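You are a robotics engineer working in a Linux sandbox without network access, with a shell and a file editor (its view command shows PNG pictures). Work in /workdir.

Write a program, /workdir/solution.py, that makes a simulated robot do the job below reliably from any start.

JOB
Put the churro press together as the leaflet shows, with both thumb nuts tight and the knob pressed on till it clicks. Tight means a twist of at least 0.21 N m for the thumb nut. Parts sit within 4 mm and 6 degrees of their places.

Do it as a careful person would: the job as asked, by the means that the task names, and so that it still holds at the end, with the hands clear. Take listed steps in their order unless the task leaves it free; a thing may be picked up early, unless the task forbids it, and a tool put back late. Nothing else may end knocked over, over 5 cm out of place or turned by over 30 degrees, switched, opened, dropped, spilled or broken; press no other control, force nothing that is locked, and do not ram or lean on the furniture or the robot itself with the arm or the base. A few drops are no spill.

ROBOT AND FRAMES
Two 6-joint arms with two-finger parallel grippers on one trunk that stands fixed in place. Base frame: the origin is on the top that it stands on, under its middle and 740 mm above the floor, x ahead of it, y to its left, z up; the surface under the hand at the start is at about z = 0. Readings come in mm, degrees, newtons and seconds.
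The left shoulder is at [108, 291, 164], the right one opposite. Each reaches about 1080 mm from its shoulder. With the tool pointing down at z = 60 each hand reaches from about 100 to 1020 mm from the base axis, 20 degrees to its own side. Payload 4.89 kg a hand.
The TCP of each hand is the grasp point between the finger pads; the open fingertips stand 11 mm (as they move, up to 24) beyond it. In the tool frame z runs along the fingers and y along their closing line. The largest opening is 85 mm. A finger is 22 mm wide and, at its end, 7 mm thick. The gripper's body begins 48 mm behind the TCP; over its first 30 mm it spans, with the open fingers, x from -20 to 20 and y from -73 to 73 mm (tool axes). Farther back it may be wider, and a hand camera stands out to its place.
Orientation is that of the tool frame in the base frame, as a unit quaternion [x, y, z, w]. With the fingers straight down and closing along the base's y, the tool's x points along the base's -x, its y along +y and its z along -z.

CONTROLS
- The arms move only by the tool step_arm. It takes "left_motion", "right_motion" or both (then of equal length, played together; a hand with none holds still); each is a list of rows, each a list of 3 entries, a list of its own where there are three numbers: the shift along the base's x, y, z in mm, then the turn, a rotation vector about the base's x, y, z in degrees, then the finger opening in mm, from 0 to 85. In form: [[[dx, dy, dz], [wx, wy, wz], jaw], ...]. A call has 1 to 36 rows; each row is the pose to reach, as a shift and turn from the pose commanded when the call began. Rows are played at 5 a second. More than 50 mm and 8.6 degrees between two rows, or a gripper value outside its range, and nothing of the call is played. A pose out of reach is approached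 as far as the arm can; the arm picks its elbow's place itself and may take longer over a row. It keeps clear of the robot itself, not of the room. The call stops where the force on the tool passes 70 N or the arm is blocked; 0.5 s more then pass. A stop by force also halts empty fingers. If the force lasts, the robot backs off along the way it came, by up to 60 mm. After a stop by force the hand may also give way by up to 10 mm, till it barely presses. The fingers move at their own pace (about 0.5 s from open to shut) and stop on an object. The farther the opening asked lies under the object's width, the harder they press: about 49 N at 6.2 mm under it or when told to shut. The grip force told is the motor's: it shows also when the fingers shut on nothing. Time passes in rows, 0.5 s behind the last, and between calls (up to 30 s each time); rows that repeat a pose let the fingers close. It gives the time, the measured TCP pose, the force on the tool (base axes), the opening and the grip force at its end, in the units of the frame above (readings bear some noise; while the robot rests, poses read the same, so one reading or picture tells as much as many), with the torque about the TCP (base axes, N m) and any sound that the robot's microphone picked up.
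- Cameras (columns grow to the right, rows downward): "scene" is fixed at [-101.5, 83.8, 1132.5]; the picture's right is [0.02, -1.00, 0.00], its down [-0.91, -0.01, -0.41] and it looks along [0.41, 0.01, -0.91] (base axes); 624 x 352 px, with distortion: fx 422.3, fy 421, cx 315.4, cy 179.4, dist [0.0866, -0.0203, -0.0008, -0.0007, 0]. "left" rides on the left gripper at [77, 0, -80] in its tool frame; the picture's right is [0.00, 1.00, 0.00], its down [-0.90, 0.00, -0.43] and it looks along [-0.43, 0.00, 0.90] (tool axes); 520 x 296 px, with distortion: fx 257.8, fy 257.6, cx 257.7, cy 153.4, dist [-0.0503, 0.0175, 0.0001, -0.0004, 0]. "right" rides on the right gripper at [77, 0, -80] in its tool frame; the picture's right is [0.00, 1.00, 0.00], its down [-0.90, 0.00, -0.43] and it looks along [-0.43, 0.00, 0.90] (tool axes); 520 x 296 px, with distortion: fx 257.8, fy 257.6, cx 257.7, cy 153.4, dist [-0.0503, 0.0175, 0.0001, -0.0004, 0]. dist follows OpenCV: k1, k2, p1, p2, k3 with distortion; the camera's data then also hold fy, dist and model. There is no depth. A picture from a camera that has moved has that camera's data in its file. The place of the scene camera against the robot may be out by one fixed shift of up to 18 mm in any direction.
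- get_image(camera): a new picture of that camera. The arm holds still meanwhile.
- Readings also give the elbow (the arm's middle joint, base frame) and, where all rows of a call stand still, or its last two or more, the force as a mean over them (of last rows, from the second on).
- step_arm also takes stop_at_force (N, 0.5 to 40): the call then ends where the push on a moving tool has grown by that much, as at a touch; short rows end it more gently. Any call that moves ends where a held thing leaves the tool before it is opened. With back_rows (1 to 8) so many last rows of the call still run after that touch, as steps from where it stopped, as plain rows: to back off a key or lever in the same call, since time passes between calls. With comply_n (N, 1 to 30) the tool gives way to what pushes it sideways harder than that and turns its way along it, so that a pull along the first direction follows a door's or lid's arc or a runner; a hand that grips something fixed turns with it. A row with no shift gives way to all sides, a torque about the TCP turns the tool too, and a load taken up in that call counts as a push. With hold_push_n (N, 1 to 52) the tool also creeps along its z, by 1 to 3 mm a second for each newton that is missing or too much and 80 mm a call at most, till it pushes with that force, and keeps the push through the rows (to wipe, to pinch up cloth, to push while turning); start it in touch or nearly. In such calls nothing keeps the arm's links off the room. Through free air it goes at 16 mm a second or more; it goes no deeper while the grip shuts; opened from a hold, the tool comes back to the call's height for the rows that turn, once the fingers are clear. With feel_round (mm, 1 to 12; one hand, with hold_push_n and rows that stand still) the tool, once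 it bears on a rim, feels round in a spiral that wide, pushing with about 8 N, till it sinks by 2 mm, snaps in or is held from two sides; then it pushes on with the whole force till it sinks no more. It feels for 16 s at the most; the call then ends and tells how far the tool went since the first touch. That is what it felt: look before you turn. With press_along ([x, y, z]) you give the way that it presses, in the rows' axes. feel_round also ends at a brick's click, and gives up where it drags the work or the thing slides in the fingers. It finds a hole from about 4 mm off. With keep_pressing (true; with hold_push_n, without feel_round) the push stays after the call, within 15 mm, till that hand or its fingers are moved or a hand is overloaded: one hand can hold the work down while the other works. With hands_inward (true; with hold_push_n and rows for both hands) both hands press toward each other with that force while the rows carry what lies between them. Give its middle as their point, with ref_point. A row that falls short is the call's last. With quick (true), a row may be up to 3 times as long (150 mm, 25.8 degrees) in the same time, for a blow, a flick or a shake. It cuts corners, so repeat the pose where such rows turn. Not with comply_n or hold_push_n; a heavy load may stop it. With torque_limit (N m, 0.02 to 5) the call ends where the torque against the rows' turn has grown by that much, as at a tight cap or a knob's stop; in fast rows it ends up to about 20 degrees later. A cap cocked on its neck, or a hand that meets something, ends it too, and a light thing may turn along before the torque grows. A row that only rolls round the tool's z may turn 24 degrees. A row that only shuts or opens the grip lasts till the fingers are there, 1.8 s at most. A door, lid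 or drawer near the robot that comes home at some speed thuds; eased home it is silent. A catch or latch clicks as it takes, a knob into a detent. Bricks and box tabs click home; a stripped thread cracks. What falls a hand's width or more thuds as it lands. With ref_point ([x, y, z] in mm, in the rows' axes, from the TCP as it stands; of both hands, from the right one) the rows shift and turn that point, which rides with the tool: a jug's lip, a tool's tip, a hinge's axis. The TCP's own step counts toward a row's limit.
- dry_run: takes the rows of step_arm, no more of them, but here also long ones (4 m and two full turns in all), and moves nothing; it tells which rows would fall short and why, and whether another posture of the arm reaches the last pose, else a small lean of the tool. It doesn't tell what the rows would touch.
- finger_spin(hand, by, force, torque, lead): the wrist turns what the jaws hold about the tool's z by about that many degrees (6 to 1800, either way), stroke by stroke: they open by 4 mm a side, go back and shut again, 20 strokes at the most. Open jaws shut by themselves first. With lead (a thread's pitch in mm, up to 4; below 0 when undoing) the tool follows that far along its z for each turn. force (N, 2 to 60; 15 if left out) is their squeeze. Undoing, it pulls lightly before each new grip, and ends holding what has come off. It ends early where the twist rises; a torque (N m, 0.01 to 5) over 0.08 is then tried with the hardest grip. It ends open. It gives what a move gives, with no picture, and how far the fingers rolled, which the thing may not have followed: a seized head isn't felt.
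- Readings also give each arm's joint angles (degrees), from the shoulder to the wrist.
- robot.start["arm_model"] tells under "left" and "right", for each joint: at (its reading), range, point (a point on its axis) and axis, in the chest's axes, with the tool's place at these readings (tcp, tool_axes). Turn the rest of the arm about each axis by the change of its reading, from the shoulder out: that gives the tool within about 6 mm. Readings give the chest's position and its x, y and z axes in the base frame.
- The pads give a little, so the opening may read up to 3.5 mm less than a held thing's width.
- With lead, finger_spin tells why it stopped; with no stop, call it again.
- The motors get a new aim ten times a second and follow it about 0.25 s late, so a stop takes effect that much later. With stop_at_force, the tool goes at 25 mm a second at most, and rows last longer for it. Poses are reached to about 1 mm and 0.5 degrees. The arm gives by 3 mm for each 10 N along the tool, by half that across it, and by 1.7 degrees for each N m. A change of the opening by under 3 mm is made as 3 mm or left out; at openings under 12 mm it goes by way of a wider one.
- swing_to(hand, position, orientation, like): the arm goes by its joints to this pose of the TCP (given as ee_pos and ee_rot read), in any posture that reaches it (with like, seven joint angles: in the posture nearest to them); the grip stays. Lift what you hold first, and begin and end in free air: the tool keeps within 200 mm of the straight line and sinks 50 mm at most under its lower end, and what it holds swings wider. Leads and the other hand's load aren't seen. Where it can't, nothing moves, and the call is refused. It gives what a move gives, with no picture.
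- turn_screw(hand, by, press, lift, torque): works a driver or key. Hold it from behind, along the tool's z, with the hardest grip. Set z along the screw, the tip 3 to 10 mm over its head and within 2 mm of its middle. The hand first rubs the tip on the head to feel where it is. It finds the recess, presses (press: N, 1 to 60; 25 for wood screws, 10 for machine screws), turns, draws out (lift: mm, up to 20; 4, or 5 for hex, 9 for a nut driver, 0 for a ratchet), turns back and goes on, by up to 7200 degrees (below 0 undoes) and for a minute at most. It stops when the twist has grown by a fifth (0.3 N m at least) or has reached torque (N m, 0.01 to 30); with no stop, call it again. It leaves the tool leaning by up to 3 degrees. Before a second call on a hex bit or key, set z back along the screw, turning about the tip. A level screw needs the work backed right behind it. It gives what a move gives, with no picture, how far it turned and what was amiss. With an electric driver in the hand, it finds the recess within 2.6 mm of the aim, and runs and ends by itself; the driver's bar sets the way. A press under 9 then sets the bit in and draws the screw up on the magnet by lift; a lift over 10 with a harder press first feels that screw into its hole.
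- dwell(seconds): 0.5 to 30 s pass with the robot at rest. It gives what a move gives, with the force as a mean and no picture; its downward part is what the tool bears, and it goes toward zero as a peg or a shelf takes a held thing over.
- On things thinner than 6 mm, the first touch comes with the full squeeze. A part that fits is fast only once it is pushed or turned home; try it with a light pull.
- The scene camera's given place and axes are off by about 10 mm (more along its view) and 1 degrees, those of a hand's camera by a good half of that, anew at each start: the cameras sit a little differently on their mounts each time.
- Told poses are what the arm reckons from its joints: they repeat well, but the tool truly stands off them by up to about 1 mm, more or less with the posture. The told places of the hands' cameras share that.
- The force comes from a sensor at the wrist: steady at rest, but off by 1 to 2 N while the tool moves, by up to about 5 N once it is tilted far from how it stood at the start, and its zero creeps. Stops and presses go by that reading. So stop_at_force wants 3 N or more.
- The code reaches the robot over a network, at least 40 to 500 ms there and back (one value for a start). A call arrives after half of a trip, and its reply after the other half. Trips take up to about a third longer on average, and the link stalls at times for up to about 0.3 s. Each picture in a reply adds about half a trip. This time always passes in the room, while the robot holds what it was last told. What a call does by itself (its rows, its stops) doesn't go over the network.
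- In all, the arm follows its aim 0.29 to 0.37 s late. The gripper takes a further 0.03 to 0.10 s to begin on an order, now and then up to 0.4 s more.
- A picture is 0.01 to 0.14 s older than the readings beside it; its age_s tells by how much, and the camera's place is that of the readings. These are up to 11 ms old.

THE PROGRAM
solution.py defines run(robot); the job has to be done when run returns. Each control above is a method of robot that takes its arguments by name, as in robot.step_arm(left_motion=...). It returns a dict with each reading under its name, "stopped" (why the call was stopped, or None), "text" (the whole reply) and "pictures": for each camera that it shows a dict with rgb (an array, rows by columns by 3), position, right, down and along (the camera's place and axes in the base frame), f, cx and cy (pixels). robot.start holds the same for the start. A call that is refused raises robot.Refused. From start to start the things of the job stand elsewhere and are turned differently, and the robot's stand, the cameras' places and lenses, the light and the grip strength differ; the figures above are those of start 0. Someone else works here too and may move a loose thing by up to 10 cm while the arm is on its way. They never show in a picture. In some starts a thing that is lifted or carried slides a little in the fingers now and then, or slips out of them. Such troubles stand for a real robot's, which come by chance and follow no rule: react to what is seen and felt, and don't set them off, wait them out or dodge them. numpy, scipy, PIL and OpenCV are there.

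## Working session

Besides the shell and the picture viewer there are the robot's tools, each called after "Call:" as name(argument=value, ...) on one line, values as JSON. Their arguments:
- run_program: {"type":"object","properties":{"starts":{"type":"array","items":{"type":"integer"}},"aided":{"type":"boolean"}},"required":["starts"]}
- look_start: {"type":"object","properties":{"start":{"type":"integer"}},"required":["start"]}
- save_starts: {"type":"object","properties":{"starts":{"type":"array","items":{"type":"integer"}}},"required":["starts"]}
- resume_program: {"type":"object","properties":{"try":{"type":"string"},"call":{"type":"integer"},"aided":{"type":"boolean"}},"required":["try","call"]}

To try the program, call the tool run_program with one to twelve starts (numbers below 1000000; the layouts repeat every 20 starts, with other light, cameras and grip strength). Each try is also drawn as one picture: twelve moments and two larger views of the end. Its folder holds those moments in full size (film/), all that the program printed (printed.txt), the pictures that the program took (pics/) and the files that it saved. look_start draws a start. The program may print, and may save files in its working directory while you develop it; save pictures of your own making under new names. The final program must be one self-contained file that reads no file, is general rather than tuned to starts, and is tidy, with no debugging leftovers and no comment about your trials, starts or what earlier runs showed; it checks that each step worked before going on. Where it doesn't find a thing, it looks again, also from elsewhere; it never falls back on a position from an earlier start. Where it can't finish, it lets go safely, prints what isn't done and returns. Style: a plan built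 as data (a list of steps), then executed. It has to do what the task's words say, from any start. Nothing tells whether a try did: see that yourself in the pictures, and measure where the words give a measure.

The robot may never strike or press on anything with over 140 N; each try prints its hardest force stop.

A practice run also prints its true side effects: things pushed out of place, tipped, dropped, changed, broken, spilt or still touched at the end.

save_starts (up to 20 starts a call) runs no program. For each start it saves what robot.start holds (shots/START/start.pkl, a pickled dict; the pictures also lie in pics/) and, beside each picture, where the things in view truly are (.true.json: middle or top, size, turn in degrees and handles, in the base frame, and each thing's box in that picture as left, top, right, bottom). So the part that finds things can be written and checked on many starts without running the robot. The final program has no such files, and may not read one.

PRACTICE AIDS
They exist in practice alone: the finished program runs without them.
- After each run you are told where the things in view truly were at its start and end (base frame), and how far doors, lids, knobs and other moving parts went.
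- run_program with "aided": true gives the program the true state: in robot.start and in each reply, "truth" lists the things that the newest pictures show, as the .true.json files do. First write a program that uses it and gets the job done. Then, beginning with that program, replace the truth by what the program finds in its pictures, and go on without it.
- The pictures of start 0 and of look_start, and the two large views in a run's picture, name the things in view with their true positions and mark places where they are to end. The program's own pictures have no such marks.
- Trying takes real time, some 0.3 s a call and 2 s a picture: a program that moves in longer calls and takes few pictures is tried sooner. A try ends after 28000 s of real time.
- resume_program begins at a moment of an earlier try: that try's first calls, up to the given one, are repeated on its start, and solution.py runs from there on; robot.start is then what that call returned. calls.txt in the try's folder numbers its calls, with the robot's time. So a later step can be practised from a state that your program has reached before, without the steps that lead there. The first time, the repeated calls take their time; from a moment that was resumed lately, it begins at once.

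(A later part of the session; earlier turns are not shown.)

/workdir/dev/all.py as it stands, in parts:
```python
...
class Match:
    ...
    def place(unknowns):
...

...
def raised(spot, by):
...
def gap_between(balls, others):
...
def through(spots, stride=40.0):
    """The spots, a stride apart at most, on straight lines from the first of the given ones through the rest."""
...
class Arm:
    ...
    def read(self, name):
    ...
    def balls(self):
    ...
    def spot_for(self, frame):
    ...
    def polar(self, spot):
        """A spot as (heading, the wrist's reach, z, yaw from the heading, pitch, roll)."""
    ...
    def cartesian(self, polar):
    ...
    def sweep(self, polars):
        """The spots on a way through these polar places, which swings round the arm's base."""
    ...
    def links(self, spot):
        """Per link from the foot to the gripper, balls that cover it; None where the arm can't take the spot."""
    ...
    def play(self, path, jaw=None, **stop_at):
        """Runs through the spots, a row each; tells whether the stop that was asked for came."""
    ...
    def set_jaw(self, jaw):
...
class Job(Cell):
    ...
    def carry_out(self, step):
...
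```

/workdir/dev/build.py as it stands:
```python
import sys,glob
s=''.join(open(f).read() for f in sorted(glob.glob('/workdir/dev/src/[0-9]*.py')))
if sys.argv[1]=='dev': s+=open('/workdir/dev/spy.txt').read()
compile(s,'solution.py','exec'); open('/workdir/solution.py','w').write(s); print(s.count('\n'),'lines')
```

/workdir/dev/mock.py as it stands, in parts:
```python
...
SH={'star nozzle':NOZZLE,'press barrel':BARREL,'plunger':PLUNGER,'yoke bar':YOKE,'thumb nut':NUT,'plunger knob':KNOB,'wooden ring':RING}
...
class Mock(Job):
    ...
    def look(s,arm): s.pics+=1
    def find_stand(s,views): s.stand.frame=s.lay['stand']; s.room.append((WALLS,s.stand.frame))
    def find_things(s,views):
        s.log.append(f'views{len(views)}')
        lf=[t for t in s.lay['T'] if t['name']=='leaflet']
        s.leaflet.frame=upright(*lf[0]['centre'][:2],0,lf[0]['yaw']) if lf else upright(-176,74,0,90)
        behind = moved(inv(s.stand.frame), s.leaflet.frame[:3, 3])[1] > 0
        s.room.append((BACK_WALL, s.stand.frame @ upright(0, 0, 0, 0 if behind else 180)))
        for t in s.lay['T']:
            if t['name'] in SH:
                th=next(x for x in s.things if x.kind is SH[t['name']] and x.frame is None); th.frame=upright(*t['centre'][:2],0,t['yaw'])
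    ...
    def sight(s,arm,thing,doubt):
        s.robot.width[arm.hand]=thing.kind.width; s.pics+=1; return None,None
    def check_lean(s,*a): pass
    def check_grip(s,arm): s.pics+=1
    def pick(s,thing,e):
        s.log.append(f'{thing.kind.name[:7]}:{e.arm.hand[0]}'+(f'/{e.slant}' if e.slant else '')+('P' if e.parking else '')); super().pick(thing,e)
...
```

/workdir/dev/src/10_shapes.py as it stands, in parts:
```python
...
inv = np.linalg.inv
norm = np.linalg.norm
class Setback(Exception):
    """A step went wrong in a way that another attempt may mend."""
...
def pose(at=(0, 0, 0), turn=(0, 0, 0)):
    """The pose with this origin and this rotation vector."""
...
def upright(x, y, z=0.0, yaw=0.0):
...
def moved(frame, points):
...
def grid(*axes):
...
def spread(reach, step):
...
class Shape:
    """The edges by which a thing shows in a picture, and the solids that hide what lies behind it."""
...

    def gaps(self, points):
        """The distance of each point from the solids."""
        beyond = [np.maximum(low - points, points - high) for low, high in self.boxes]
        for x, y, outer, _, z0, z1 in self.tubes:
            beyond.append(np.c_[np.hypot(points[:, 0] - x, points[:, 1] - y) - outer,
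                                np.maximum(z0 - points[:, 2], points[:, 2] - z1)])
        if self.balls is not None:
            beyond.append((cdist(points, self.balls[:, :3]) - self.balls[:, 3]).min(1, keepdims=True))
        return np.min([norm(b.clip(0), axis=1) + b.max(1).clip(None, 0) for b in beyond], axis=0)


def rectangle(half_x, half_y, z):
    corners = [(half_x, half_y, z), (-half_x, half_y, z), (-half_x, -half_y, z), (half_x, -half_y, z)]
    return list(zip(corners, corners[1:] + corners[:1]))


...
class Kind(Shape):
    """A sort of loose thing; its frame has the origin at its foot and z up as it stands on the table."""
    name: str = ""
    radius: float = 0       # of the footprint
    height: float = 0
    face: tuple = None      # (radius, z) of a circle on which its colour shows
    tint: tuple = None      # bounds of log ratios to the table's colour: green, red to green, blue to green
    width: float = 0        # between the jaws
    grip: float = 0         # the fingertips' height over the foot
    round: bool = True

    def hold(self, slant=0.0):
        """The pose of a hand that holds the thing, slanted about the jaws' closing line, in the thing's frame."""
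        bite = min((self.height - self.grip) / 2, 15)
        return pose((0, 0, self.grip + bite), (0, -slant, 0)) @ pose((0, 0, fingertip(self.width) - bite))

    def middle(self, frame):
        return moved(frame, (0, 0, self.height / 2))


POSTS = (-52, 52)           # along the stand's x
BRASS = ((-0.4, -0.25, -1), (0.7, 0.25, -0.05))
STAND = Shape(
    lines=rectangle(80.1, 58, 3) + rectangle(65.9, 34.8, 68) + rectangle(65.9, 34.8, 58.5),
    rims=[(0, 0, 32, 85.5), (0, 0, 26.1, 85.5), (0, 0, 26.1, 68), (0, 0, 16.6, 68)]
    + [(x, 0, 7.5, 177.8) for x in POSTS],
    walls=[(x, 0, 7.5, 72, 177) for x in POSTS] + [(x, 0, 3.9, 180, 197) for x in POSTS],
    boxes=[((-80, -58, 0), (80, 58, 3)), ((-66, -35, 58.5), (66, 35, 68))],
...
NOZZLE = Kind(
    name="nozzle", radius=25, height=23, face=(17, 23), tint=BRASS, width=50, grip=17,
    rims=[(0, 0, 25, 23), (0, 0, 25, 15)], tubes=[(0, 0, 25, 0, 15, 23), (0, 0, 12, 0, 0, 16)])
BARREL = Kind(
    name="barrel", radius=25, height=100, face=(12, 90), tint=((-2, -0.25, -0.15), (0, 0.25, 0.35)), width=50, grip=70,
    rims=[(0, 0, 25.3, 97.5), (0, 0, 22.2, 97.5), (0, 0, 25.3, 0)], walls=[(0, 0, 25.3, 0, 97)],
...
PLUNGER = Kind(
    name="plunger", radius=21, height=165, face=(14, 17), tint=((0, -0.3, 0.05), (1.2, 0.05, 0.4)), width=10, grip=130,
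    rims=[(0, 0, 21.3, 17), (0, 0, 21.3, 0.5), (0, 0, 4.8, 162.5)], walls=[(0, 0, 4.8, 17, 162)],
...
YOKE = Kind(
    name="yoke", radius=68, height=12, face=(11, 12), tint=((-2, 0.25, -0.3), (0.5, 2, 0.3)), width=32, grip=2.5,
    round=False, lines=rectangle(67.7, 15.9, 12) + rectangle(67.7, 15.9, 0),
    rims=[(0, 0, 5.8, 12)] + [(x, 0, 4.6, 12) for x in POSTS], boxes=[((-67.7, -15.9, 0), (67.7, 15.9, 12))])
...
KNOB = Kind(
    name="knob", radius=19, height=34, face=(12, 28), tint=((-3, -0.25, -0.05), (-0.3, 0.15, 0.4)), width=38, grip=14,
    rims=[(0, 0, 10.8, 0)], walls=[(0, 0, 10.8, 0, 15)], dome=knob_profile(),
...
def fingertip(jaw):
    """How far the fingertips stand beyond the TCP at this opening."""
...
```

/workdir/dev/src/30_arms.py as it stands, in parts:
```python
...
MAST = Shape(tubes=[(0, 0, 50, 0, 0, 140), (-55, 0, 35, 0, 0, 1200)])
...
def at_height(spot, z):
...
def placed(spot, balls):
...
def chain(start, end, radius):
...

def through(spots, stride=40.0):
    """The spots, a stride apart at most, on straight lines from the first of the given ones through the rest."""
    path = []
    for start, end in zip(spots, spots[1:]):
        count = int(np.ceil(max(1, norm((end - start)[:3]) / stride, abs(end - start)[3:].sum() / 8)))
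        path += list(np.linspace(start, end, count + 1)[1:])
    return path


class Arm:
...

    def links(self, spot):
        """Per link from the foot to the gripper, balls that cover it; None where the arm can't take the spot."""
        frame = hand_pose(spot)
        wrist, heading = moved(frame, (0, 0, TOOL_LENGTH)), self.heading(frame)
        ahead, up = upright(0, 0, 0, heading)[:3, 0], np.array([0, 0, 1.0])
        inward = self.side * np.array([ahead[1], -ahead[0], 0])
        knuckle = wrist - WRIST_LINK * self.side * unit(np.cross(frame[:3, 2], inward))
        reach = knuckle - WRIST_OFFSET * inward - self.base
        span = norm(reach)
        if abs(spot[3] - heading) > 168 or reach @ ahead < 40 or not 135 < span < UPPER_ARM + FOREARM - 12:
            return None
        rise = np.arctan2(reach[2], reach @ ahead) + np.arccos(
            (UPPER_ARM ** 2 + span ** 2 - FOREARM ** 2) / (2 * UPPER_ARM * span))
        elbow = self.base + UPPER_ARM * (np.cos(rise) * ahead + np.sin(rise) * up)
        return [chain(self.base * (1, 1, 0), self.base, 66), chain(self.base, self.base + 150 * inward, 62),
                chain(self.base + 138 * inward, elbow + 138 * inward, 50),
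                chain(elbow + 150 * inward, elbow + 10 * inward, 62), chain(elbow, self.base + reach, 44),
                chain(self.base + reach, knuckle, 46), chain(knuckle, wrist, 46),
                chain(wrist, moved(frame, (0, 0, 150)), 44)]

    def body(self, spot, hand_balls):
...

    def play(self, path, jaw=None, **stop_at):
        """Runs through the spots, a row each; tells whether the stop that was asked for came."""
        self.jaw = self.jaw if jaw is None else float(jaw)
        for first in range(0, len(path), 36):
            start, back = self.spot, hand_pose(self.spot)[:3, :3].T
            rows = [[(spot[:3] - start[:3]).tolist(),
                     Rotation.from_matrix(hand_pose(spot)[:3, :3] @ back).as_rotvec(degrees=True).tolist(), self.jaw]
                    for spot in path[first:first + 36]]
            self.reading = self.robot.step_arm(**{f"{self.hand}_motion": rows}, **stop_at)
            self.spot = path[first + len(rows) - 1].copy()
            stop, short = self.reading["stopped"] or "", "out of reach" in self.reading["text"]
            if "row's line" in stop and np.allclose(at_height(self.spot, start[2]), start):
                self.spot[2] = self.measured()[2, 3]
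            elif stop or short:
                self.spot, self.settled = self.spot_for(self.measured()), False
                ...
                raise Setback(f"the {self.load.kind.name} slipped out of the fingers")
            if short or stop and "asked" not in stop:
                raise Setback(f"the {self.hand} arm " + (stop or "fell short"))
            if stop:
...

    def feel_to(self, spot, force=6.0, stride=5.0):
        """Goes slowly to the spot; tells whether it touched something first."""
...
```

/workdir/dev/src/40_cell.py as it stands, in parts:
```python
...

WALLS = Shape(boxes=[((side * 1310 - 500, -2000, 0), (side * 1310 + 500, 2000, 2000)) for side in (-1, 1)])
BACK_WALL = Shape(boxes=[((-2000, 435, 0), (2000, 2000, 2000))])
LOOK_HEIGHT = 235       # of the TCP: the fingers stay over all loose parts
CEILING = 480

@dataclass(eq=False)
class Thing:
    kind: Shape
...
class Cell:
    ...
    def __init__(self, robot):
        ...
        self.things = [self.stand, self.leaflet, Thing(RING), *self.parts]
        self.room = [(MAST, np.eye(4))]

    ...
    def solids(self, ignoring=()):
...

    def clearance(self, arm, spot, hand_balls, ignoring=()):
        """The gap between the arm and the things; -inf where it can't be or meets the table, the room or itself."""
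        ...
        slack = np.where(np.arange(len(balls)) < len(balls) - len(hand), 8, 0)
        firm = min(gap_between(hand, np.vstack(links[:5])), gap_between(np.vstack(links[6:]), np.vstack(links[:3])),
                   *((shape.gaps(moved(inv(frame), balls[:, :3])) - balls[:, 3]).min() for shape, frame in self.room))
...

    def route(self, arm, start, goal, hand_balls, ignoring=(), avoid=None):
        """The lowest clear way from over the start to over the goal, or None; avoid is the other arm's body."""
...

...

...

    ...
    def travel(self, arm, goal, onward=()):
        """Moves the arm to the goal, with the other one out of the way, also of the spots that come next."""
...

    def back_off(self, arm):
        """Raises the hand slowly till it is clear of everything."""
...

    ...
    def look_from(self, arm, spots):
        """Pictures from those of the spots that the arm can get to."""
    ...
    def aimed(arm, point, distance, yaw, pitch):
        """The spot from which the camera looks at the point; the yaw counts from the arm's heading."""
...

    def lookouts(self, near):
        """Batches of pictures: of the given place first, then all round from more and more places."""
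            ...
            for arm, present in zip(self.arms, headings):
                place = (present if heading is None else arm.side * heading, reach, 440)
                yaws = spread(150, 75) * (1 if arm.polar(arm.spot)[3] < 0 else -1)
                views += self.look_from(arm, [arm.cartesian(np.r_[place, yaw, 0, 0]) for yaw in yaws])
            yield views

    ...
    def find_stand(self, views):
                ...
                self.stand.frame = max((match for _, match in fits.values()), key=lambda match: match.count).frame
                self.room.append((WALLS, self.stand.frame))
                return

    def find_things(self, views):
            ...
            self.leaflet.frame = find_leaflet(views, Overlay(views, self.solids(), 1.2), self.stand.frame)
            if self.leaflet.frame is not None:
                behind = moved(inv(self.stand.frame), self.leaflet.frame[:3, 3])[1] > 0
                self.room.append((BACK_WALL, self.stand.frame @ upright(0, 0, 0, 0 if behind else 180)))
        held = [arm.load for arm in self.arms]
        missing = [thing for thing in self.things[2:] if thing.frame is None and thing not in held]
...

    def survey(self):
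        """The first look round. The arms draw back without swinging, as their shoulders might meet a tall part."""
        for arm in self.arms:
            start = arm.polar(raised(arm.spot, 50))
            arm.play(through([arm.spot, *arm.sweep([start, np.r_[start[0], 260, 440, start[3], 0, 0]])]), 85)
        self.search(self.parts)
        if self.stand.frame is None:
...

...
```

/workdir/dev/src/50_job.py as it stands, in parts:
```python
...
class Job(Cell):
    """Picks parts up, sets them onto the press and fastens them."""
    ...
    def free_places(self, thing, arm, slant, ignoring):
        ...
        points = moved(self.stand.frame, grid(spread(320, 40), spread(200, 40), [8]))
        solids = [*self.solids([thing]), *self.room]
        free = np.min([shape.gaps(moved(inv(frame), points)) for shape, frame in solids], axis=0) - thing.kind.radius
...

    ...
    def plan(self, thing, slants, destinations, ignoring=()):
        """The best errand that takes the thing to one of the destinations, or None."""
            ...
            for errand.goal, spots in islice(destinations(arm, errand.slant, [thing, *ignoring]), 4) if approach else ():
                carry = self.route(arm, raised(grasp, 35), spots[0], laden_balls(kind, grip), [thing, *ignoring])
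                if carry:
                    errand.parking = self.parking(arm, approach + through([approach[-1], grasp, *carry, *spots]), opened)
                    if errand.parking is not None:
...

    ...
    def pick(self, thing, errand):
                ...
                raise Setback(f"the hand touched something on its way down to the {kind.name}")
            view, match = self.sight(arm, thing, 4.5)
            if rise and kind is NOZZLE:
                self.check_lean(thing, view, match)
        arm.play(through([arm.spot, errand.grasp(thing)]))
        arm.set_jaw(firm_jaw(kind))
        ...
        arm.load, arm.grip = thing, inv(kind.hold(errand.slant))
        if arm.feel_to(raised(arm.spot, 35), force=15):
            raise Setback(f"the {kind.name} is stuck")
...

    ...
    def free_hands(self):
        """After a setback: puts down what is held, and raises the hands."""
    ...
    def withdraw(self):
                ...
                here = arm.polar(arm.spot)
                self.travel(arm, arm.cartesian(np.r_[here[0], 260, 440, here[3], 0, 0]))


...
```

```bash
cd /workdir/dev; python - <<'EOF'
s=open('src/40_cell.py').read()
s=s.replace('''WALLS = Shape(boxes=[((side * 1310 - 500, -2000, 0), (side * 1310 + 500, 2000, 2000)) for side in (-1, 1)])
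BACK_WALL = Shape(boxes=[((-2000, 435, 0), (2000, 2000, 2000))])
''','''
def side_walls(distance):
    return Shape(boxes=[((side * (distance + 500) - 500, -2000, 0), (side * (distance + 500) + 500, 2000, 2000))
                        for side in (-1, 1)])


CORNER = Shape(boxes=[((-2000, 435, 0), (2000, 2000, 2000)), ((745, -2000, 0), (2000, 2000, 2000))])
''')
s=s.replace("self.room = [(MAST, np.eye(4))]","self.walls = None                   # (shape, pose)")
old=s[s.index("        firm = min(gap_between(hand"):s.index("    def route(")]
new='''        firm = min(gap_between(hand, np.vstack(links[:5])) - 25, gap_between(np.vstack(links[5:]), np.vstack(links[:3])) - 33,
                   *((shape.gaps(moved(inv(frame), balls[:, :3])) - balls[:, 3]).min() - 4 for shape, frame in self.room()))
        if firm < 0:
            return -np.inf
        return min(firm + 2, 60, *((shape.gaps(moved(inv(frame), balls[:, :3])) - balls[:, 3] - slack).min()
                                   for shape, frame in self.solids(ignoring)))

'''
s=s.replace(old,new)
s=s.replace('''    def clearance(''','''    def room(self):
        """The mast and the walls, one behind the leaflet and one to its right; these may be anywhere till it is found."""
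        if self.stand.frame is None:
            walls = side_walls(590), upright(0, 0, 0, 90)
        elif self.leaflet.frame is None:
            walls = side_walls(745), self.stand.frame
        else:
            behind = moved(inv(self.stand.frame), self.leaflet.frame[:3, 3])[1] > 0
            walls = CORNER, self.stand.frame @ upright(0, 0, 0, 0 if behind else 180)
        return [(MAST, np.eye(4)), walls]

    def clearance(''')
s=s.replace("        self.walls = None                   # (shape, pose)\n","")
s=s.replace("                self.room.append((WALLS, self.stand.frame))\n","")
old=s[s.index("            if self.leaflet.frame is not None:\n                behind"):s.index("        held = [arm.load")]
s=s.replace(old,"")
s=s.replace('''        for arm in self.arms:
            start = arm.polar(raised(arm.spot, 50))
            arm.play(through([arm.spot, *arm.sweep([start, np.r_[start[0], 260, 440, start[3], 0, 0]])]), 85)
''','''        for arm in self.arms:
            start = arm.polar(raised(arm.spot, 50))
            arm.play(through([arm.spot, *arm.sweep([start, self.drawn_back(arm, start[0], 260, start[3])])]), 85)
''')
s=s.replace('''    def lookouts(''','''    def drawn_back(self, arm, heading, reach, yaw):
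        """A polar place high over the table, as near to this reach as the room leaves space for the elbow."""
        while reach < 520 and self.clearance(arm, arm.cartesian(np.r_[heading, reach, 440, 0, 0, 0]), arm.balls()) < 5:
            reach += 20
        return np.r_[heading, reach, 440, yaw, 0, 0]

    def lookouts(''')
s=s.replace('''                place = (present if heading is None else arm.side * heading, reach, 440)
                yaws = spread(150, 75) * (1 if arm.polar(arm.spot)[3] < 0 else -1)
                views += self.look_from(arm, [arm.cartesian(np.r_[place, yaw, 0, 0]) for yaw in yaws])
''','''                place = present if heading is None else arm.side * heading, reach
                yaws = spread(150, 75) * (1 if arm.polar(arm.spot)[3] < 0 else -1)
                views += self.look_from(arm, [arm.cartesian(self.drawn_back(arm, *place, yaw)) for yaw in yaws])
''')
open('src/40_cell.py','w').write(s)
s=open('src/50_job.py').read()
s=s.replace("*self.room]","*self.room()]")
s=s.replace("self.travel(arm, arm.cartesian(np.r_[here[0], 260, 440, here[3], 0, 0]))","self.travel(arm, arm.cartesian(self.drawn_back(arm, here[0], 260, here[3])))")
open('src/50_job.py','w').write(s)
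s=open('src/10_shapes.py').read()
old=s[s.index("    def hold(self"):s.index("    def middle(")]
new='''    def hold(self, slant=0.0):
        """The pose of a hand that holds the thing, slanted about the jaws' closing line, in the thing's frame."""
        sin, cos = abs(np.sin(np.radians(slant))), abs(np.cos(np.radians(slant)))
        steep = abs(slant) < 40
        depth = 11 if steep else min(11, (min(self.radius, 15) - 1.5 - 11 * cos) / sin)
        least = 1.5 + depth * cos + 11 * sin        # keeps the corners of the pads off the table
        pivot = max(self.grip + depth if steep else self.waist, least) if abs(slant) < 90 else self.height - least
        return pose((0, 0, pivot), (0, -slant, 0)) @ pose((0, 0, fingertip(self.width) - depth))

'''
s=s.replace(old,new)
s=s.replace("    round: bool = True\n","    waist: float = 0        # where a slanted hand takes it\n    round: bool = True\n")
s=s.replace("width=50, grip=17,","width=50, grip=17, waist=21,").replace("width=50, grip=70,","width=50, grip=66, waist=70,").replace("width=10, grip=130,","width=10, grip=115, waist=70,").replace("width=38, grip=14,","width=38, grip=14, waist=22,")
open('src/10_shapes.py','w').write(s)
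s=open('mock.py').read()
s=s.replace("; s.room.append((WALLS,s.stand.frame))","")
a=s.index("        behind = "); b=s.index("        for t in s.lay['T']:\n            if t['name'] in SH")
s=s[:a]+s[b:]
open('mock.py','w').write(s)
EOF
cat > drop.txt <<'EOF'


def _run(robot):
    job = Job(robot); job.survey(); rng = np.random.default_rng(int(abs(robot.start['left_ee_pos'][0] * 10)))
    robot.tags = {}
    for i in (2, 1, *rng.permutation([0, 3, 4, 5, 6])):
        thing = job.parts[i]; kind = thing.kind
        try:
            job.free_hands()
            tumble = rng.random() < (0.75 if kind.height < 40 else 0.2) and kind is not YOKE
            slant = rng.choice([45, -45]) if tumble else 0
            errand = job.plan(thing, (slant, -slant), partial(job.free_places, thing))
            if errand is None: print('no plan', kind.name); continue
            arm = errand.arm; job.pick(thing, errand)
            spot = arm.spot_for(errand.goal @ inv(arm.grip)); spot[2] = rng.uniform(120, 260)
            if tumble: spot[4] = -np.sign(spot[4]) * rng.uniform(30, 70)
            if kind is YOKE: spot[5] = rng.uniform(-50, 50)
            job.travel(arm, spot); arm.load = None
            step = np.r_[rng.uniform(-15, 15, 2), 0, 0, 0, 0]
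            arm.play([spot + k * step for k in (1, 2, 3)], 85)
        except Setback as e:
            print('setback', kind.name, e)
            if thing.frame is not None: continue
        try:
            arm.load = None; here = arm.spot[:3].copy(); arm.set_jaw(85); job.back_off(arm); first = len(robot.shots)
            next(job.lookouts(here))
            others = [t.frame[:2, 3] for t in job.parts if t.kind is kind and t.frame is not None]
            T = [t for s in robot.shots[first:] for t in s['truth'] if t['name'] == NAMES.get(kind.name, kind.name) and all(norm(o - t['centre'][:2]) > 12 for o in others)]
            if not T: print('unseen', kind.name); continue
            c = np.array(T[-1]['centre']); thing.frame = upright(*c[:2]); mid = len(robot.shots)
            a = min(job.arms, key=lambda a: abs(norm(a.base[:2] - c[:2]) - 420)); a.set_jaw(85)
            job.look_from(a, [job.aimed(a, c, 290, yaw, 0) for yaw in (-100, 0, 100)])
            robot.shots[-1].setdefault('drops', []).append(dict(name=kind.name, far=(first, mid), near=(mid, len(robot.shots)), truth=T[-1], solids=[(getattr(k, 'name', 'stand' if k is STAND else 'leaflet'), f) for k, f in job.solids([thing])], errors=dict(job.mount_errors)))
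            print('drop', kind.name, 'tumble' if tumble else '', 'from', here, '->', c, T[-1]['tilt'])
        except Setback as e: print('setback2', kind.name, e)
EOF
python build.py dev; cat drop.txt >> ../solution.py; export OMP_NUM_THREADS=1; (timeout 550 python mock.py 0 1 2 3 4 5 6 7 8 9 > /tmp/a.txt 2>&1 &  timeout 550 python mock.py 10 11 12 13 14 15 16 17 18 19 > /tmp/b.txt 2>&1; wait); cat /tmp/a.txt /tmp/b.txt | uniq -c | cut -c6-230
```

```text
1458 lines
 1 0 ok 19s calls152 rows1262 pics52 views10 call5 nozzle:l barrel:lP plunger:l yoke:r/-25P ->[ 179. -149.] calr5 yoke:r thumb n:lP thumb n:rP knob:r
 1 1 ok 11s calls151 rows1275 pics52 views10 calr5 nozzle:r plunger:rP ->[162. 112.] call5 barrel:l plunger:rP yoke:r thumb n:lP thumb n:rP knob:lP
 1 2 ok 7s calls134 rows1147 pics48 views10 call5 nozzle:l barrel:lP plunger:l calr5 yoke:r thumb n:r thumb n:r knob:r
 1 3 ok 9s calls151 rows1261 pics52 views10 calr5 nozzle:r barrel:r plunger:rP yoke:r/-25 ->[ 161. -110.] yoke:r call5 thumb n:l thumb n:rP knob:lP
 1 yoke over the rod and the studs: the left arm has no clear way
 1 4 ok 11s calls150 rows1246 pics52 views10 call5 nozzle:l barrel:l plunger:l yoke:lP ->[159.  90.] yoke:l calr5 thumb n:r thumb n:r knob:r
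 1 5 ok 11s calls158 rows1259 pics52 views10 plunger:rP ->[399. 261.] call5 nozzle:l barrel:l plunger:l yoke:lP thumb n:lP calr5 thumb n:r knob:lP
 1 6 ok 210s calls148 rows1190 pics46 views9 nozzle:l/-25 ->[147. 138.] calr5 nozzle:rP barrel:r plunger:r yoke:r thumb n:r thumb n:r knob:r
 1 10 ok 9s calls136 rows1184 pics48 views10 call5 nozzle:lP barrel:l plunger:l calr5 yoke:r thumb n:lP thumb n:rP knob:r
 1 11 ok 6s calls129 rows980 pics38 views5 call5 nozzle:l barrel:l plunger:l yoke:l thumb n:lP thumb n:l knob:l
 1 12 ok 7s calls139 rows1144 pics48 views10 call5 nozzle:l barrel:l plunger:l yoke:l thumb n:l calr5 thumb n:r knob:r
 1 13 ok 11s calls150 rows1172 pics47 views10 call5 nozzle:l barrel:l plunger:r/25P ->[339. 300.] plunger:lP yoke:l thumb n:lP thumb n:l knob:l
 1 14 ok 7s calls127 rows1054 pics43 views10 call5 nozzle:l barrel:l plunger:l yoke:l thumb n:lP thumb n:l knob:lP
 1 15 ok 8s calls139 rows1130 pics48 views10 calr5 nozzle:r barrel:rP plunger:r yoke:r thumb n:r thumb n:r call5 knob:lP
 1 16 ok 10s calls142 rows1238 pics48 views10 calr5 nozzle:rP barrel:r plunger:r call5 yoke:l thumb n:rP thumb n:lP knob:l
 1 17 ok 7s calls136 rows1103 pics48 views10 call5 nozzle:l barrel:l plunger:l yoke:lP thumb n:l calr5 thumb n:r knob:r
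 1 18 ok 12s calls136 rows1146 pics48 views10 call5 nozzle:l barrel:l plunger:l yoke:lP calr5 thumb n:r thumb n:lP knob:rP
 1 19 ok 7s calls134 rows1110 pics48 views10 call5 nozzle:l barrel:l plunger:l calr5 yoke:r thumb n:r thumb n:r knob:lP
```

```bash
cd /workdir/dev; export OMP_NUM_THREADS=1; cat > prof.py <<'EOF'
from mock import *
import collections
C=collections.Counter()
def wrap(name):
    f=getattr(Cell,name)
    def g(s,*a,**k):
        t=time.time(); o=f(s,*a,**k); key=(name,a[0].hand,o is None,'avoid' in k); C[key]+=1; C[key+('t',)]+=time.time()-t; return o
    setattr(Cell,name,g)
wrap('route'); wrap('parking')
p=Job.plan
def plan(s,thing,slants,*a):
    C.clear(); t=time.time(); o=p(s,thing,slants,*a)
    if time.time()-t>2 or o is None: print(thing.kind.name,slants[:2],len(a),o and (o.arm.hand,o.slant),f'{time.time()-t:.0f}s',{k:round(v) for k,v in C.items()},flush=True)
    return o
Job.plan=plan
m=Mock(int(sys.argv[1])); m.survey(); print([a.polar(a.spot) for a in m.arms]); m.carry_out(PLAN[0])
EOF
(timeout 200 python prof.py 6 > /tmp/a.txt & timeout 200 python prof.py 7 > /tmp/b.txt; wait); cat /tmp/a.txt /tmp/b.txt | cut -c1-400; timeout 100 python prof.py 11
```

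```text
[array([ 40.85, 260.  , 440.  , 150.  ,   0.  ,   0.  ]), array([ 37.82, 300.  , 440.  , 150.  ,   0.  ,   0.  ])]
nozzle (0,) 1 None 46s {('route', 'right', False, False): 32, ('route', 'right', False, False, 't'): 2, ('route', 'left', True, True): 288, ('route', 'left', True, True, 't'): 34, ('parking', 'right', True, False): 24, ('parking', 'right', True, False, 't'): 43}
nozzle (0,) 2 None 42s {('route', 'right', False, False): 32, ('route', 'right', False, False, 't'): 2, ('route', 'left', True, True): 288, ('route', 'left', True, True, 't'): 32, ('parking', 'right', True, False): 24, ('parking', 'right', True, False, 't'): 40}
nozzle (0,) 2 None 44s {('route', 'right', False, False): 32, ('route', 'right', False, False, 't'): 2, ('route', 'left', True, True): 288, ('route', 'left', True, True, 't'): 33, ('parking', 'right', True, False): 24, ('parking', 'right', True, False, 't'): 42}
nozzle (0, 25) 1 ('left', -25) 64s {('route', 'right', False, False): 45, ('route', 'right', False, False, 't'): 3, ('route', 'left', True, True): 432, ('route', 'left', True, True, 't'): 48, ('parking', 'right', True, False): 36, ('parking', 'right', True, False, 't'): 59, ('route', 'left', False, False): 2, ('route', 'left', False, False, 't'): 0, ('parking', 'left', False, False): 1, ('parking'
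[array([ 31.77, 260.  , 440.  , 150.  ,   0.  ,   0.  ]), array([ 38.83, 300.  , 440.  , 150.  ,   0.  ,   0.  ])]
nozzle (0,) 1 None 66s {('route', 'right', False, False): 32, ('route', 'right', False, False, 't'): 2, ('route', 'left', True, True): 288, ('route', 'left', True, True, 't'): 55, ('parking', 'right', True, False): 24, ('parking', 'right', True, False, 't'): 64}
nozzle (0,) 2 None 66s {('route', 'right', False, False): 32, ('route', 'right', False, False, 't'): 2, ('route', 'left', True, True): 288, ('route', 'left', True, True, 't'): 55, ('parking', 'right', True, False): 24, ('parking', 'right', True, False, 't'): 64}
nozzle (0,) 2 None 65s {('route', 'right', False, False): 32, ('route', 'right', False, False, 't'): 2, ('route', 'left', True, True): 288, ('route', 'left', True, True, 't'): 54, ('parking', 'right', True, False): 24, ('parking', 'right', True, False, 't'): 63}
[array([ 74.59, 520.  , 440.  , -74.59,   0.  ,   0.  ]), array([ 39.51, 300.  , 440.  , 150.  ,   0.  ,   0.  ])]
```

```bash
cd /workdir/dev; python - <<'EOF'
s=open('src/10_shapes.py').read()
old=s[s.index("    def gaps(self"):s.index("def rectangle(")]
new='''    def gaps(self, points):
        """The distance of each point from the solids, below zero within them."""
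        points, beyond = np.asarray(points)[:, None], []
        if self.boxes:
            low, high = np.transpose(self.boxes, (1, 0, 2))
            beyond.append(np.maximum(low - points, points - high))
        if self.tubes:
            x, y, outer, _, z0, z1 = np.transpose(self.tubes)
            beyond.append(np.dstack([np.hypot(points[..., 0] - x, points[..., 1] - y) - outer,
                                     np.maximum(z0 - points[..., 2], points[..., 2] - z1)]))
        return np.hstack([norm(np.maximum(b, 0), axis=2) + np.minimum(b.max(2), 0) for b in beyond]).min(1)


'''
s=s.replace(old,new); open('src/10_shapes.py','w').write(s)

s=open('src/40_cell.py').read()
old=s[s.index("\ndef side_walls"):s.index("LOOK_HEIGHT")]
new='''CORNER = Shape(boxes=[((-2000, 435, 0), (2000, 2000, 2000)), ((745, -2000, 0), (2000, 2000, 2000))])
SIDES = Shape(boxes=[CORNER.boxes[1], ((-2000, -2000, 0), (-745, 2000, 2000))])
'''
s=s.replace(old,new)
old=s[s.index("    def room(self"):s.index("    def back_off(")]
new='''    def room(self):
        """The mast, and the walls as far as they are known: one is behind the leaflet and one to its right."""
        if self.stand.frame is None:
            return [(MAST, np.eye(4))]
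        if self.leaflet.frame is None:
            return [(MAST, np.eye(4)), (SIDES, self.stand.frame)]
        behind = moved(inv(self.stand.frame), self.leaflet.frame[:3, 3])[1] > 0
        return [(MAST, np.eye(4)), (CORNER, self.stand.frame @ upright(0, 0, 0, 0 if behind else 180))]

    def clearance(self, arm, spot, hand_balls, ignoring=()):
        """The gap between the arm and the things; -inf where it can't be or meets the table, the room or itself."""
        links, hand = arm.links(spot), placed(spot, hand_balls)
        if links is None or (hand[:, 2] - hand[:, 3]).min() < 0:
            return -np.inf
        balls = np.vstack([np.vstack(links[1:]) + (0, 0, 0, 8), hand])
        firm = min(gap_between(hand, np.vstack(links[:5])) - 25,
                   gap_between(np.vstack(links[5:]), np.vstack(links[:3])) - 33, gap_to(balls, self.room()) + 4)
        return min(firm + 2, gap_to(balls, self.solids(ignoring))) if firm > 0 else -np.inf

    def route(self, arm, start, goal, hand_balls, ignoring=(), avoid=None):
        """The lowest clear way from over the start to over the goal, or None; avoid is the other arm's body."""
        def lifted(spot, height):
            while height > spot[2] and arm.links(at_height(spot, height)) is None:
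                height -= 15
            return at_height(spot, max(height, spot[2]))

        def gap(spot):
            if avoid is not None and gap_between(arm.body(spot, hand_balls), avoid) < least_apart:
                return -np.inf
            return self.clearance(arm, spot, hand_balls, ignoring)

        shoulder = np.vstack([arm.shoulder(heading) for heading in np.linspace(arm.polar(start)[0], arm.polar(goal)[0], 25)])
        enough, best, found = min(20, gap_to(shoulder, self.solids(ignoring)) - 9), 2, None
        if enough < best:
            return None
        least_apart = 0 if avoid is None else min(30, gap_between(arm.body(start, hand_balls), avoid) - 3)
        for height in np.arange(min(start[2], goal[2]), max(CEILING, start[2], goal[2]) + 1, 25):
            first, last = (arm.polar(lifted(spot, height)) for spot in (start, goal))
            for reach in (None, 300, 480):
                middle = [np.r_[(first[0] + last[0]) / 2, reach, height, (first + last)[3:] / 2]] if reach else []
                path, least = arm.sweep([first, *middle, last]), np.inf
                if all((least := min(least, gap(spot))) > best for spot in path[::-1]):
                    best, found = least + 2, through([start, *path])
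                    if least >= enough:
                        return found
        return found

    def kept_low(self, arm, path):
        """The same way, rising only shortly before it must: a part that slips out falls no farther than need be."""
        level = [spot for spot, before in zip(path, [arm.spot, *path]) if abs(spot - before)[[0, 1, 3, 4]].max() > 0.01]
        lowered = [arm.spot]
        for index, spot in enumerate(level):
            z = lowered[-1][2]
            while z < spot[2] and any(self.clearance(arm, at_height(ahead, z), arm.balls()) < 18
                                      for ahead in level[index:index + 2]):
                z = min(z + 20, spot[2])
            lowered += [at_height(lowered[-1], z)] * int(z > lowered[-1][2]) + [at_height(spot, z)]
        return lowered

    def parking(self, arm, spots, hand_balls, ignoring=()):
        """The way, empty if need be, by which the other arm gets clear of these spots; None if there is none."""
        other = self.other(arm)
        swept = np.vstack([arm.body(spot, hand_balls) for spot in spots])
        here, now = other.polar(other.spot), gap_between(other.body(other.spot, other.balls()), swept)
        if now > 45:
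            return []
        places = []
        for turn, reach, z in grid(spread(105, 15), (180, 300, 430, 580), (360, 500)):
            spot = other.cartesian(np.r_[here[0] + turn, reach, z, np.clip(here[3], -150, 150), 0, 0])
            if self.clearance(other, spot, other.balls(), ignoring) > 12:
                apart = gap_between(other.body(spot, other.balls()), swept)
                if apart > max(22, now + 5):
                    places.append((abs(turn) / 5 - min(apart, 100), spot))
        for _, spot in sorted(places, key=lambda place: place[0])[:20]:
            path = self.route(other, other.spot, spot, other.balls(), ignoring, arm.body(arm.spot, arm.balls()))
            if path:
                return path + through([path[-1], spot])
        return [] if now > 22 else None

    def travel(self, arm, goal, onward=()):
        """Moves the arm to the goal, with the other one out of the way, also of the spots that come next."""
        path = self.route(arm, arm.spot, goal, arm.balls())
        if path and arm.load:
            path = self.kept_low(arm, path)
            path = through([*path, at_height(goal, max(goal[2], path[-1][2]))], 30)
        parking = path and self.parking(arm, [*path, *through([path[-1], goal]), *onward], arm.balls())
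        if parking is None:
            raise Setback(f"the {arm.hand} arm has no clear way")
        self.other(arm).play(parking)
        arm.play(path)
        if path[-1][2] > goal[2] + 0.1 and arm.feel_to(goal):
            raise Setback(f"the {arm.hand} hand touched something on its way down")

'''
s=s.replace(old,new)
old=s[s.index("    def drawn_back("):s.index("    def lookouts(")]
new='''    def drawn_back(self, arm, heading, reach, yaw):
        """A polar place high over the table, as near to this reach as leaves the elbow clear of the walls."""
        for reach in range(reach, 520, 20):
            elbow = arm.links(arm.cartesian(np.r_[heading, reach, 440, 0, 0, 0]))[3]
            if gap_to(elbow, self.room()) > 15 and (self.stand.frame is not None or abs(elbow[:, 1]).max() < 530):
                break
        return np.r_[heading, reach, 440, yaw, 0, 0]

'''
s=s.replace(old,new)
open('src/40_cell.py','w').write(s)

s=open('src/30_arms.py').read()
s=s.replace('''def through(spots''','''def gap_to(balls, solids):
    """The least gap between the balls and the (shape, pose) pairs."""
    return min(((shape.gaps(moved(inv(frame), balls[:, :3])) - balls[:, 3]).min() for shape, frame in solids), default=100)


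def through(spots''')
s=s.replace('''    def links(self, spot):''','''    def shoulder(self, heading):
        return chain(self.base, moved(upright(*self.base, heading), (0, -150 * self.side, 0)), 62)

    def links(self, spot):''')
s=s.replace("chain(self.base, self.base + 150 * inward, 62),","self.shoulder(heading),")
s=s.replace('''            if short or stop and "asked" not in stop:
                raise''','''            if "blocked" in stop and not retreating:
                passed = [start, *path[first:first + 36]]
                reached = norm(np.subtract(passed, self.spot), axis=1).argmin()
                self.play(through([self.spot, *passed[max(0, reached - 3):max(1, reached)][::-1]]), retreating=True)
            if short or stop and "asked" not in stop:
                raise''')
s=s.replace("def play(self, path, jaw=None, **stop_at):","def play(self, path, jaw=None, retreating=False, **stop_at):")
open('src/30_arms.py','w').write(s)

s=open('src/50_job.py').read()
s=s.replace("*carry, *spots]), opened)","*carry, *spots]), opened, ignoring)")
s=s.replace("raised(grasp, 35)","raised(grasp, LIFT)").replace("raised(arm.spot, 35), force=15","raised(arm.spot, LIFT), force=15")
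s=s.replace("@dataclass\nclass Step:","LIFT = 45       # a part is carried at least so high, which is over all the low ones\n\n\n@dataclass\nclass Step:")
s=s.replace("            if rise and kind is NOZZLE:\n                self.check_lean(thing, view, match)\n","")
s=s.replace("view, match = self.sight(arm, thing, 4.5)","self.sight(arm, thing, 4.5)")
s=s.replace(s[s.index("    def check_lean("):s.index("    def pick(")],"")
open('src/50_job.py','w').write(s)
EOF
cat > mockall.sh <<'EOF'
cd /workdir/dev; export OMP_NUM_THREADS=1; (timeout 550 python mock.py 0 2 4 6 8 10 12 14 16 18 > /tmp/a.txt 2>&1 &  timeout 550 python mock.py 1 3 5 7 9 11 13 15 17 19 > /tmp/b.txt 2>&1; wait); cat /tmp/a.txt /tmp/b.txt | uniq -c | cut -c6-230
EOF
bash mockall.sh
```

```text
 1 0 ok 9s calls139 rows1223 pics48 views10 call5 nozzle:l barrel:lP plunger:l yoke:lP thumb n:lP calr5 thumb n:r knob:r
 1 2 ok 7s calls135 rows1188 pics48 views10 call5 nozzle:l barrel:lP plunger:l calr5 yoke:r thumb n:r thumb n:r knob:r
 1 4 ok 10s calls135 rows1198 pics48 views10 call5 nozzle:l barrel:l plunger:l yoke:lP calr5 thumb n:r thumb n:r knob:r
 1 6 ok 33s calls151 rows1226 pics47 views10 plunger:rP ->[345. 300.] calr5 nozzle:rP barrel:r plunger:r yoke:r thumb n:r thumb n:r knob:r
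 1 8 ok 8s calls131 rows1085 pics47 views10 call5 nozzle:l barrel:l plunger:l yoke:lP thumb n:l thumb n:l calr4 knob:r
 1 10 ok 9s calls136 rows1228 pics48 views10 call5 nozzle:lP barrel:l plunger:l calr5 yoke:r thumb n:lP thumb n:rP knob:r
 1 12 ok 7s calls134 rows1152 pics48 views10 call5 nozzle:l barrel:l plunger:l yoke:l thumb n:l calr5 thumb n:r knob:r
 1 14 ok 7s calls126 rows1074 pics43 views10 call5 nozzle:l barrel:l plunger:l yoke:l thumb n:lP thumb n:l knob:lP
 1 16 ok 7s calls141 rows1301 pics48 views10 calr5 nozzle:rP barrel:r plunger:r call5 yoke:l thumb n:rP thumb n:lP knob:l
 1 18 ok 10s calls137 rows1187 pics48 views10 call5 nozzle:l barrel:l plunger:l yoke:lP calr5 thumb n:r thumb n:lP knob:rP
 1 1 ok 238s calls151 rows1335 pics52 views10 calr5 nozzle:r plunger:l/-25P ->[162. 112.] call5 barrel:l plunger:rP yoke:r thumb n:lP thumb n:rP knob:lP
 1 3 ok 9s calls151 rows1304 pics52 views10 calr5 nozzle:r barrel:r plunger:rP yoke:r/-25 ->[ 161. -110.] yoke:r call5 thumb n:l thumb n:rP knob:lP
 1 5 ok 21s calls159 rows1271 pics51 views10 plunger:rP ->[399. 261.] call5 nozzle:l barrel:l plunger:l yoke:lP thumb n:l thumb n:l/-25 ->[439. -59.] thumb n:l knob:l
 1 7 ok 6s calls128 rows1046 pics43 views10 calr5 nozzle:rP barrel:r plunger:rP yoke:r thumb n:r thumb n:r knob:r
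 1 9 ok 6s calls135 rows1108 pics48 views10 call5 nozzle:l barrel:l plunger:l yoke:l thumb n:lP calr5 thumb n:r knob:r
 1 11 ok 6s calls130 rows1055 pics43 views10 call5 nozzle:l barrel:l plunger:l yoke:l thumb n:lP thumb n:l knob:l
 1 13 ok 10s calls144 rows1162 pics47 views10 call5 nozzle:l barrel:l plunger:r/25P ->[339. 300.] plunger:lP yoke:l thumb n:lP thumb n:l knob:l
 1 15 ok 8s calls135 rows1171 pics48 views10 calr5 nozzle:r barrel:rP plunger:r yoke:r thumb n:r thumb n:r call5 knob:lP
 1 17 ok 7s calls136 rows1138 pics48 views10 call5 nozzle:l barrel:l plunger:l yoke:lP thumb n:l calr5 thumb n:r knob:r
 1 19 ok 7s calls134 rows1151 pics48 views10 call5 nozzle:l barrel:l plunger:l calr5 yoke:r thumb n:r thumb n:r knob:lP
```

```bash
cd /workdir/dev; sed -i 's/m.carry_out(PLAN\[0\])/[m.carry_out(s) for s in PLAN[:int(sys.argv[2])]]/' prof.py; export OMP_NUM_THREADS=1; python build.py dev; cat drop.txt >> ../solution.py; timeout 400 python prof.py 1 2 | cut -c1-600
```

```text
1473 lines
[array([ -14.37,  260.  ,  440.  , -150.  ,    0.  ,    0.  ]), array([  0.41, 260.  , 440.  , 150.  ,   0.  ,   0.  ])]
barrel (0,) 1 None 0s {}
plunger (0, 25) 1 ('left', -25) 245s {('route', 'right', False, False): 121, ('route', 'right', False, False, 't'): 3, ('route', 'left', True, False): 1920, ('route', 'left', True, False, 't'): 213, ('parking', 'right', True, False): 96, ('parking', 'right', True, False, 't'): 240, ('route', 'left', False, False): 2, ('route', 'left', False, False, 't'): 0, ('parking', 'left', False, False): 1, ('parking', 'left', False, False, 't'): 0}
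```

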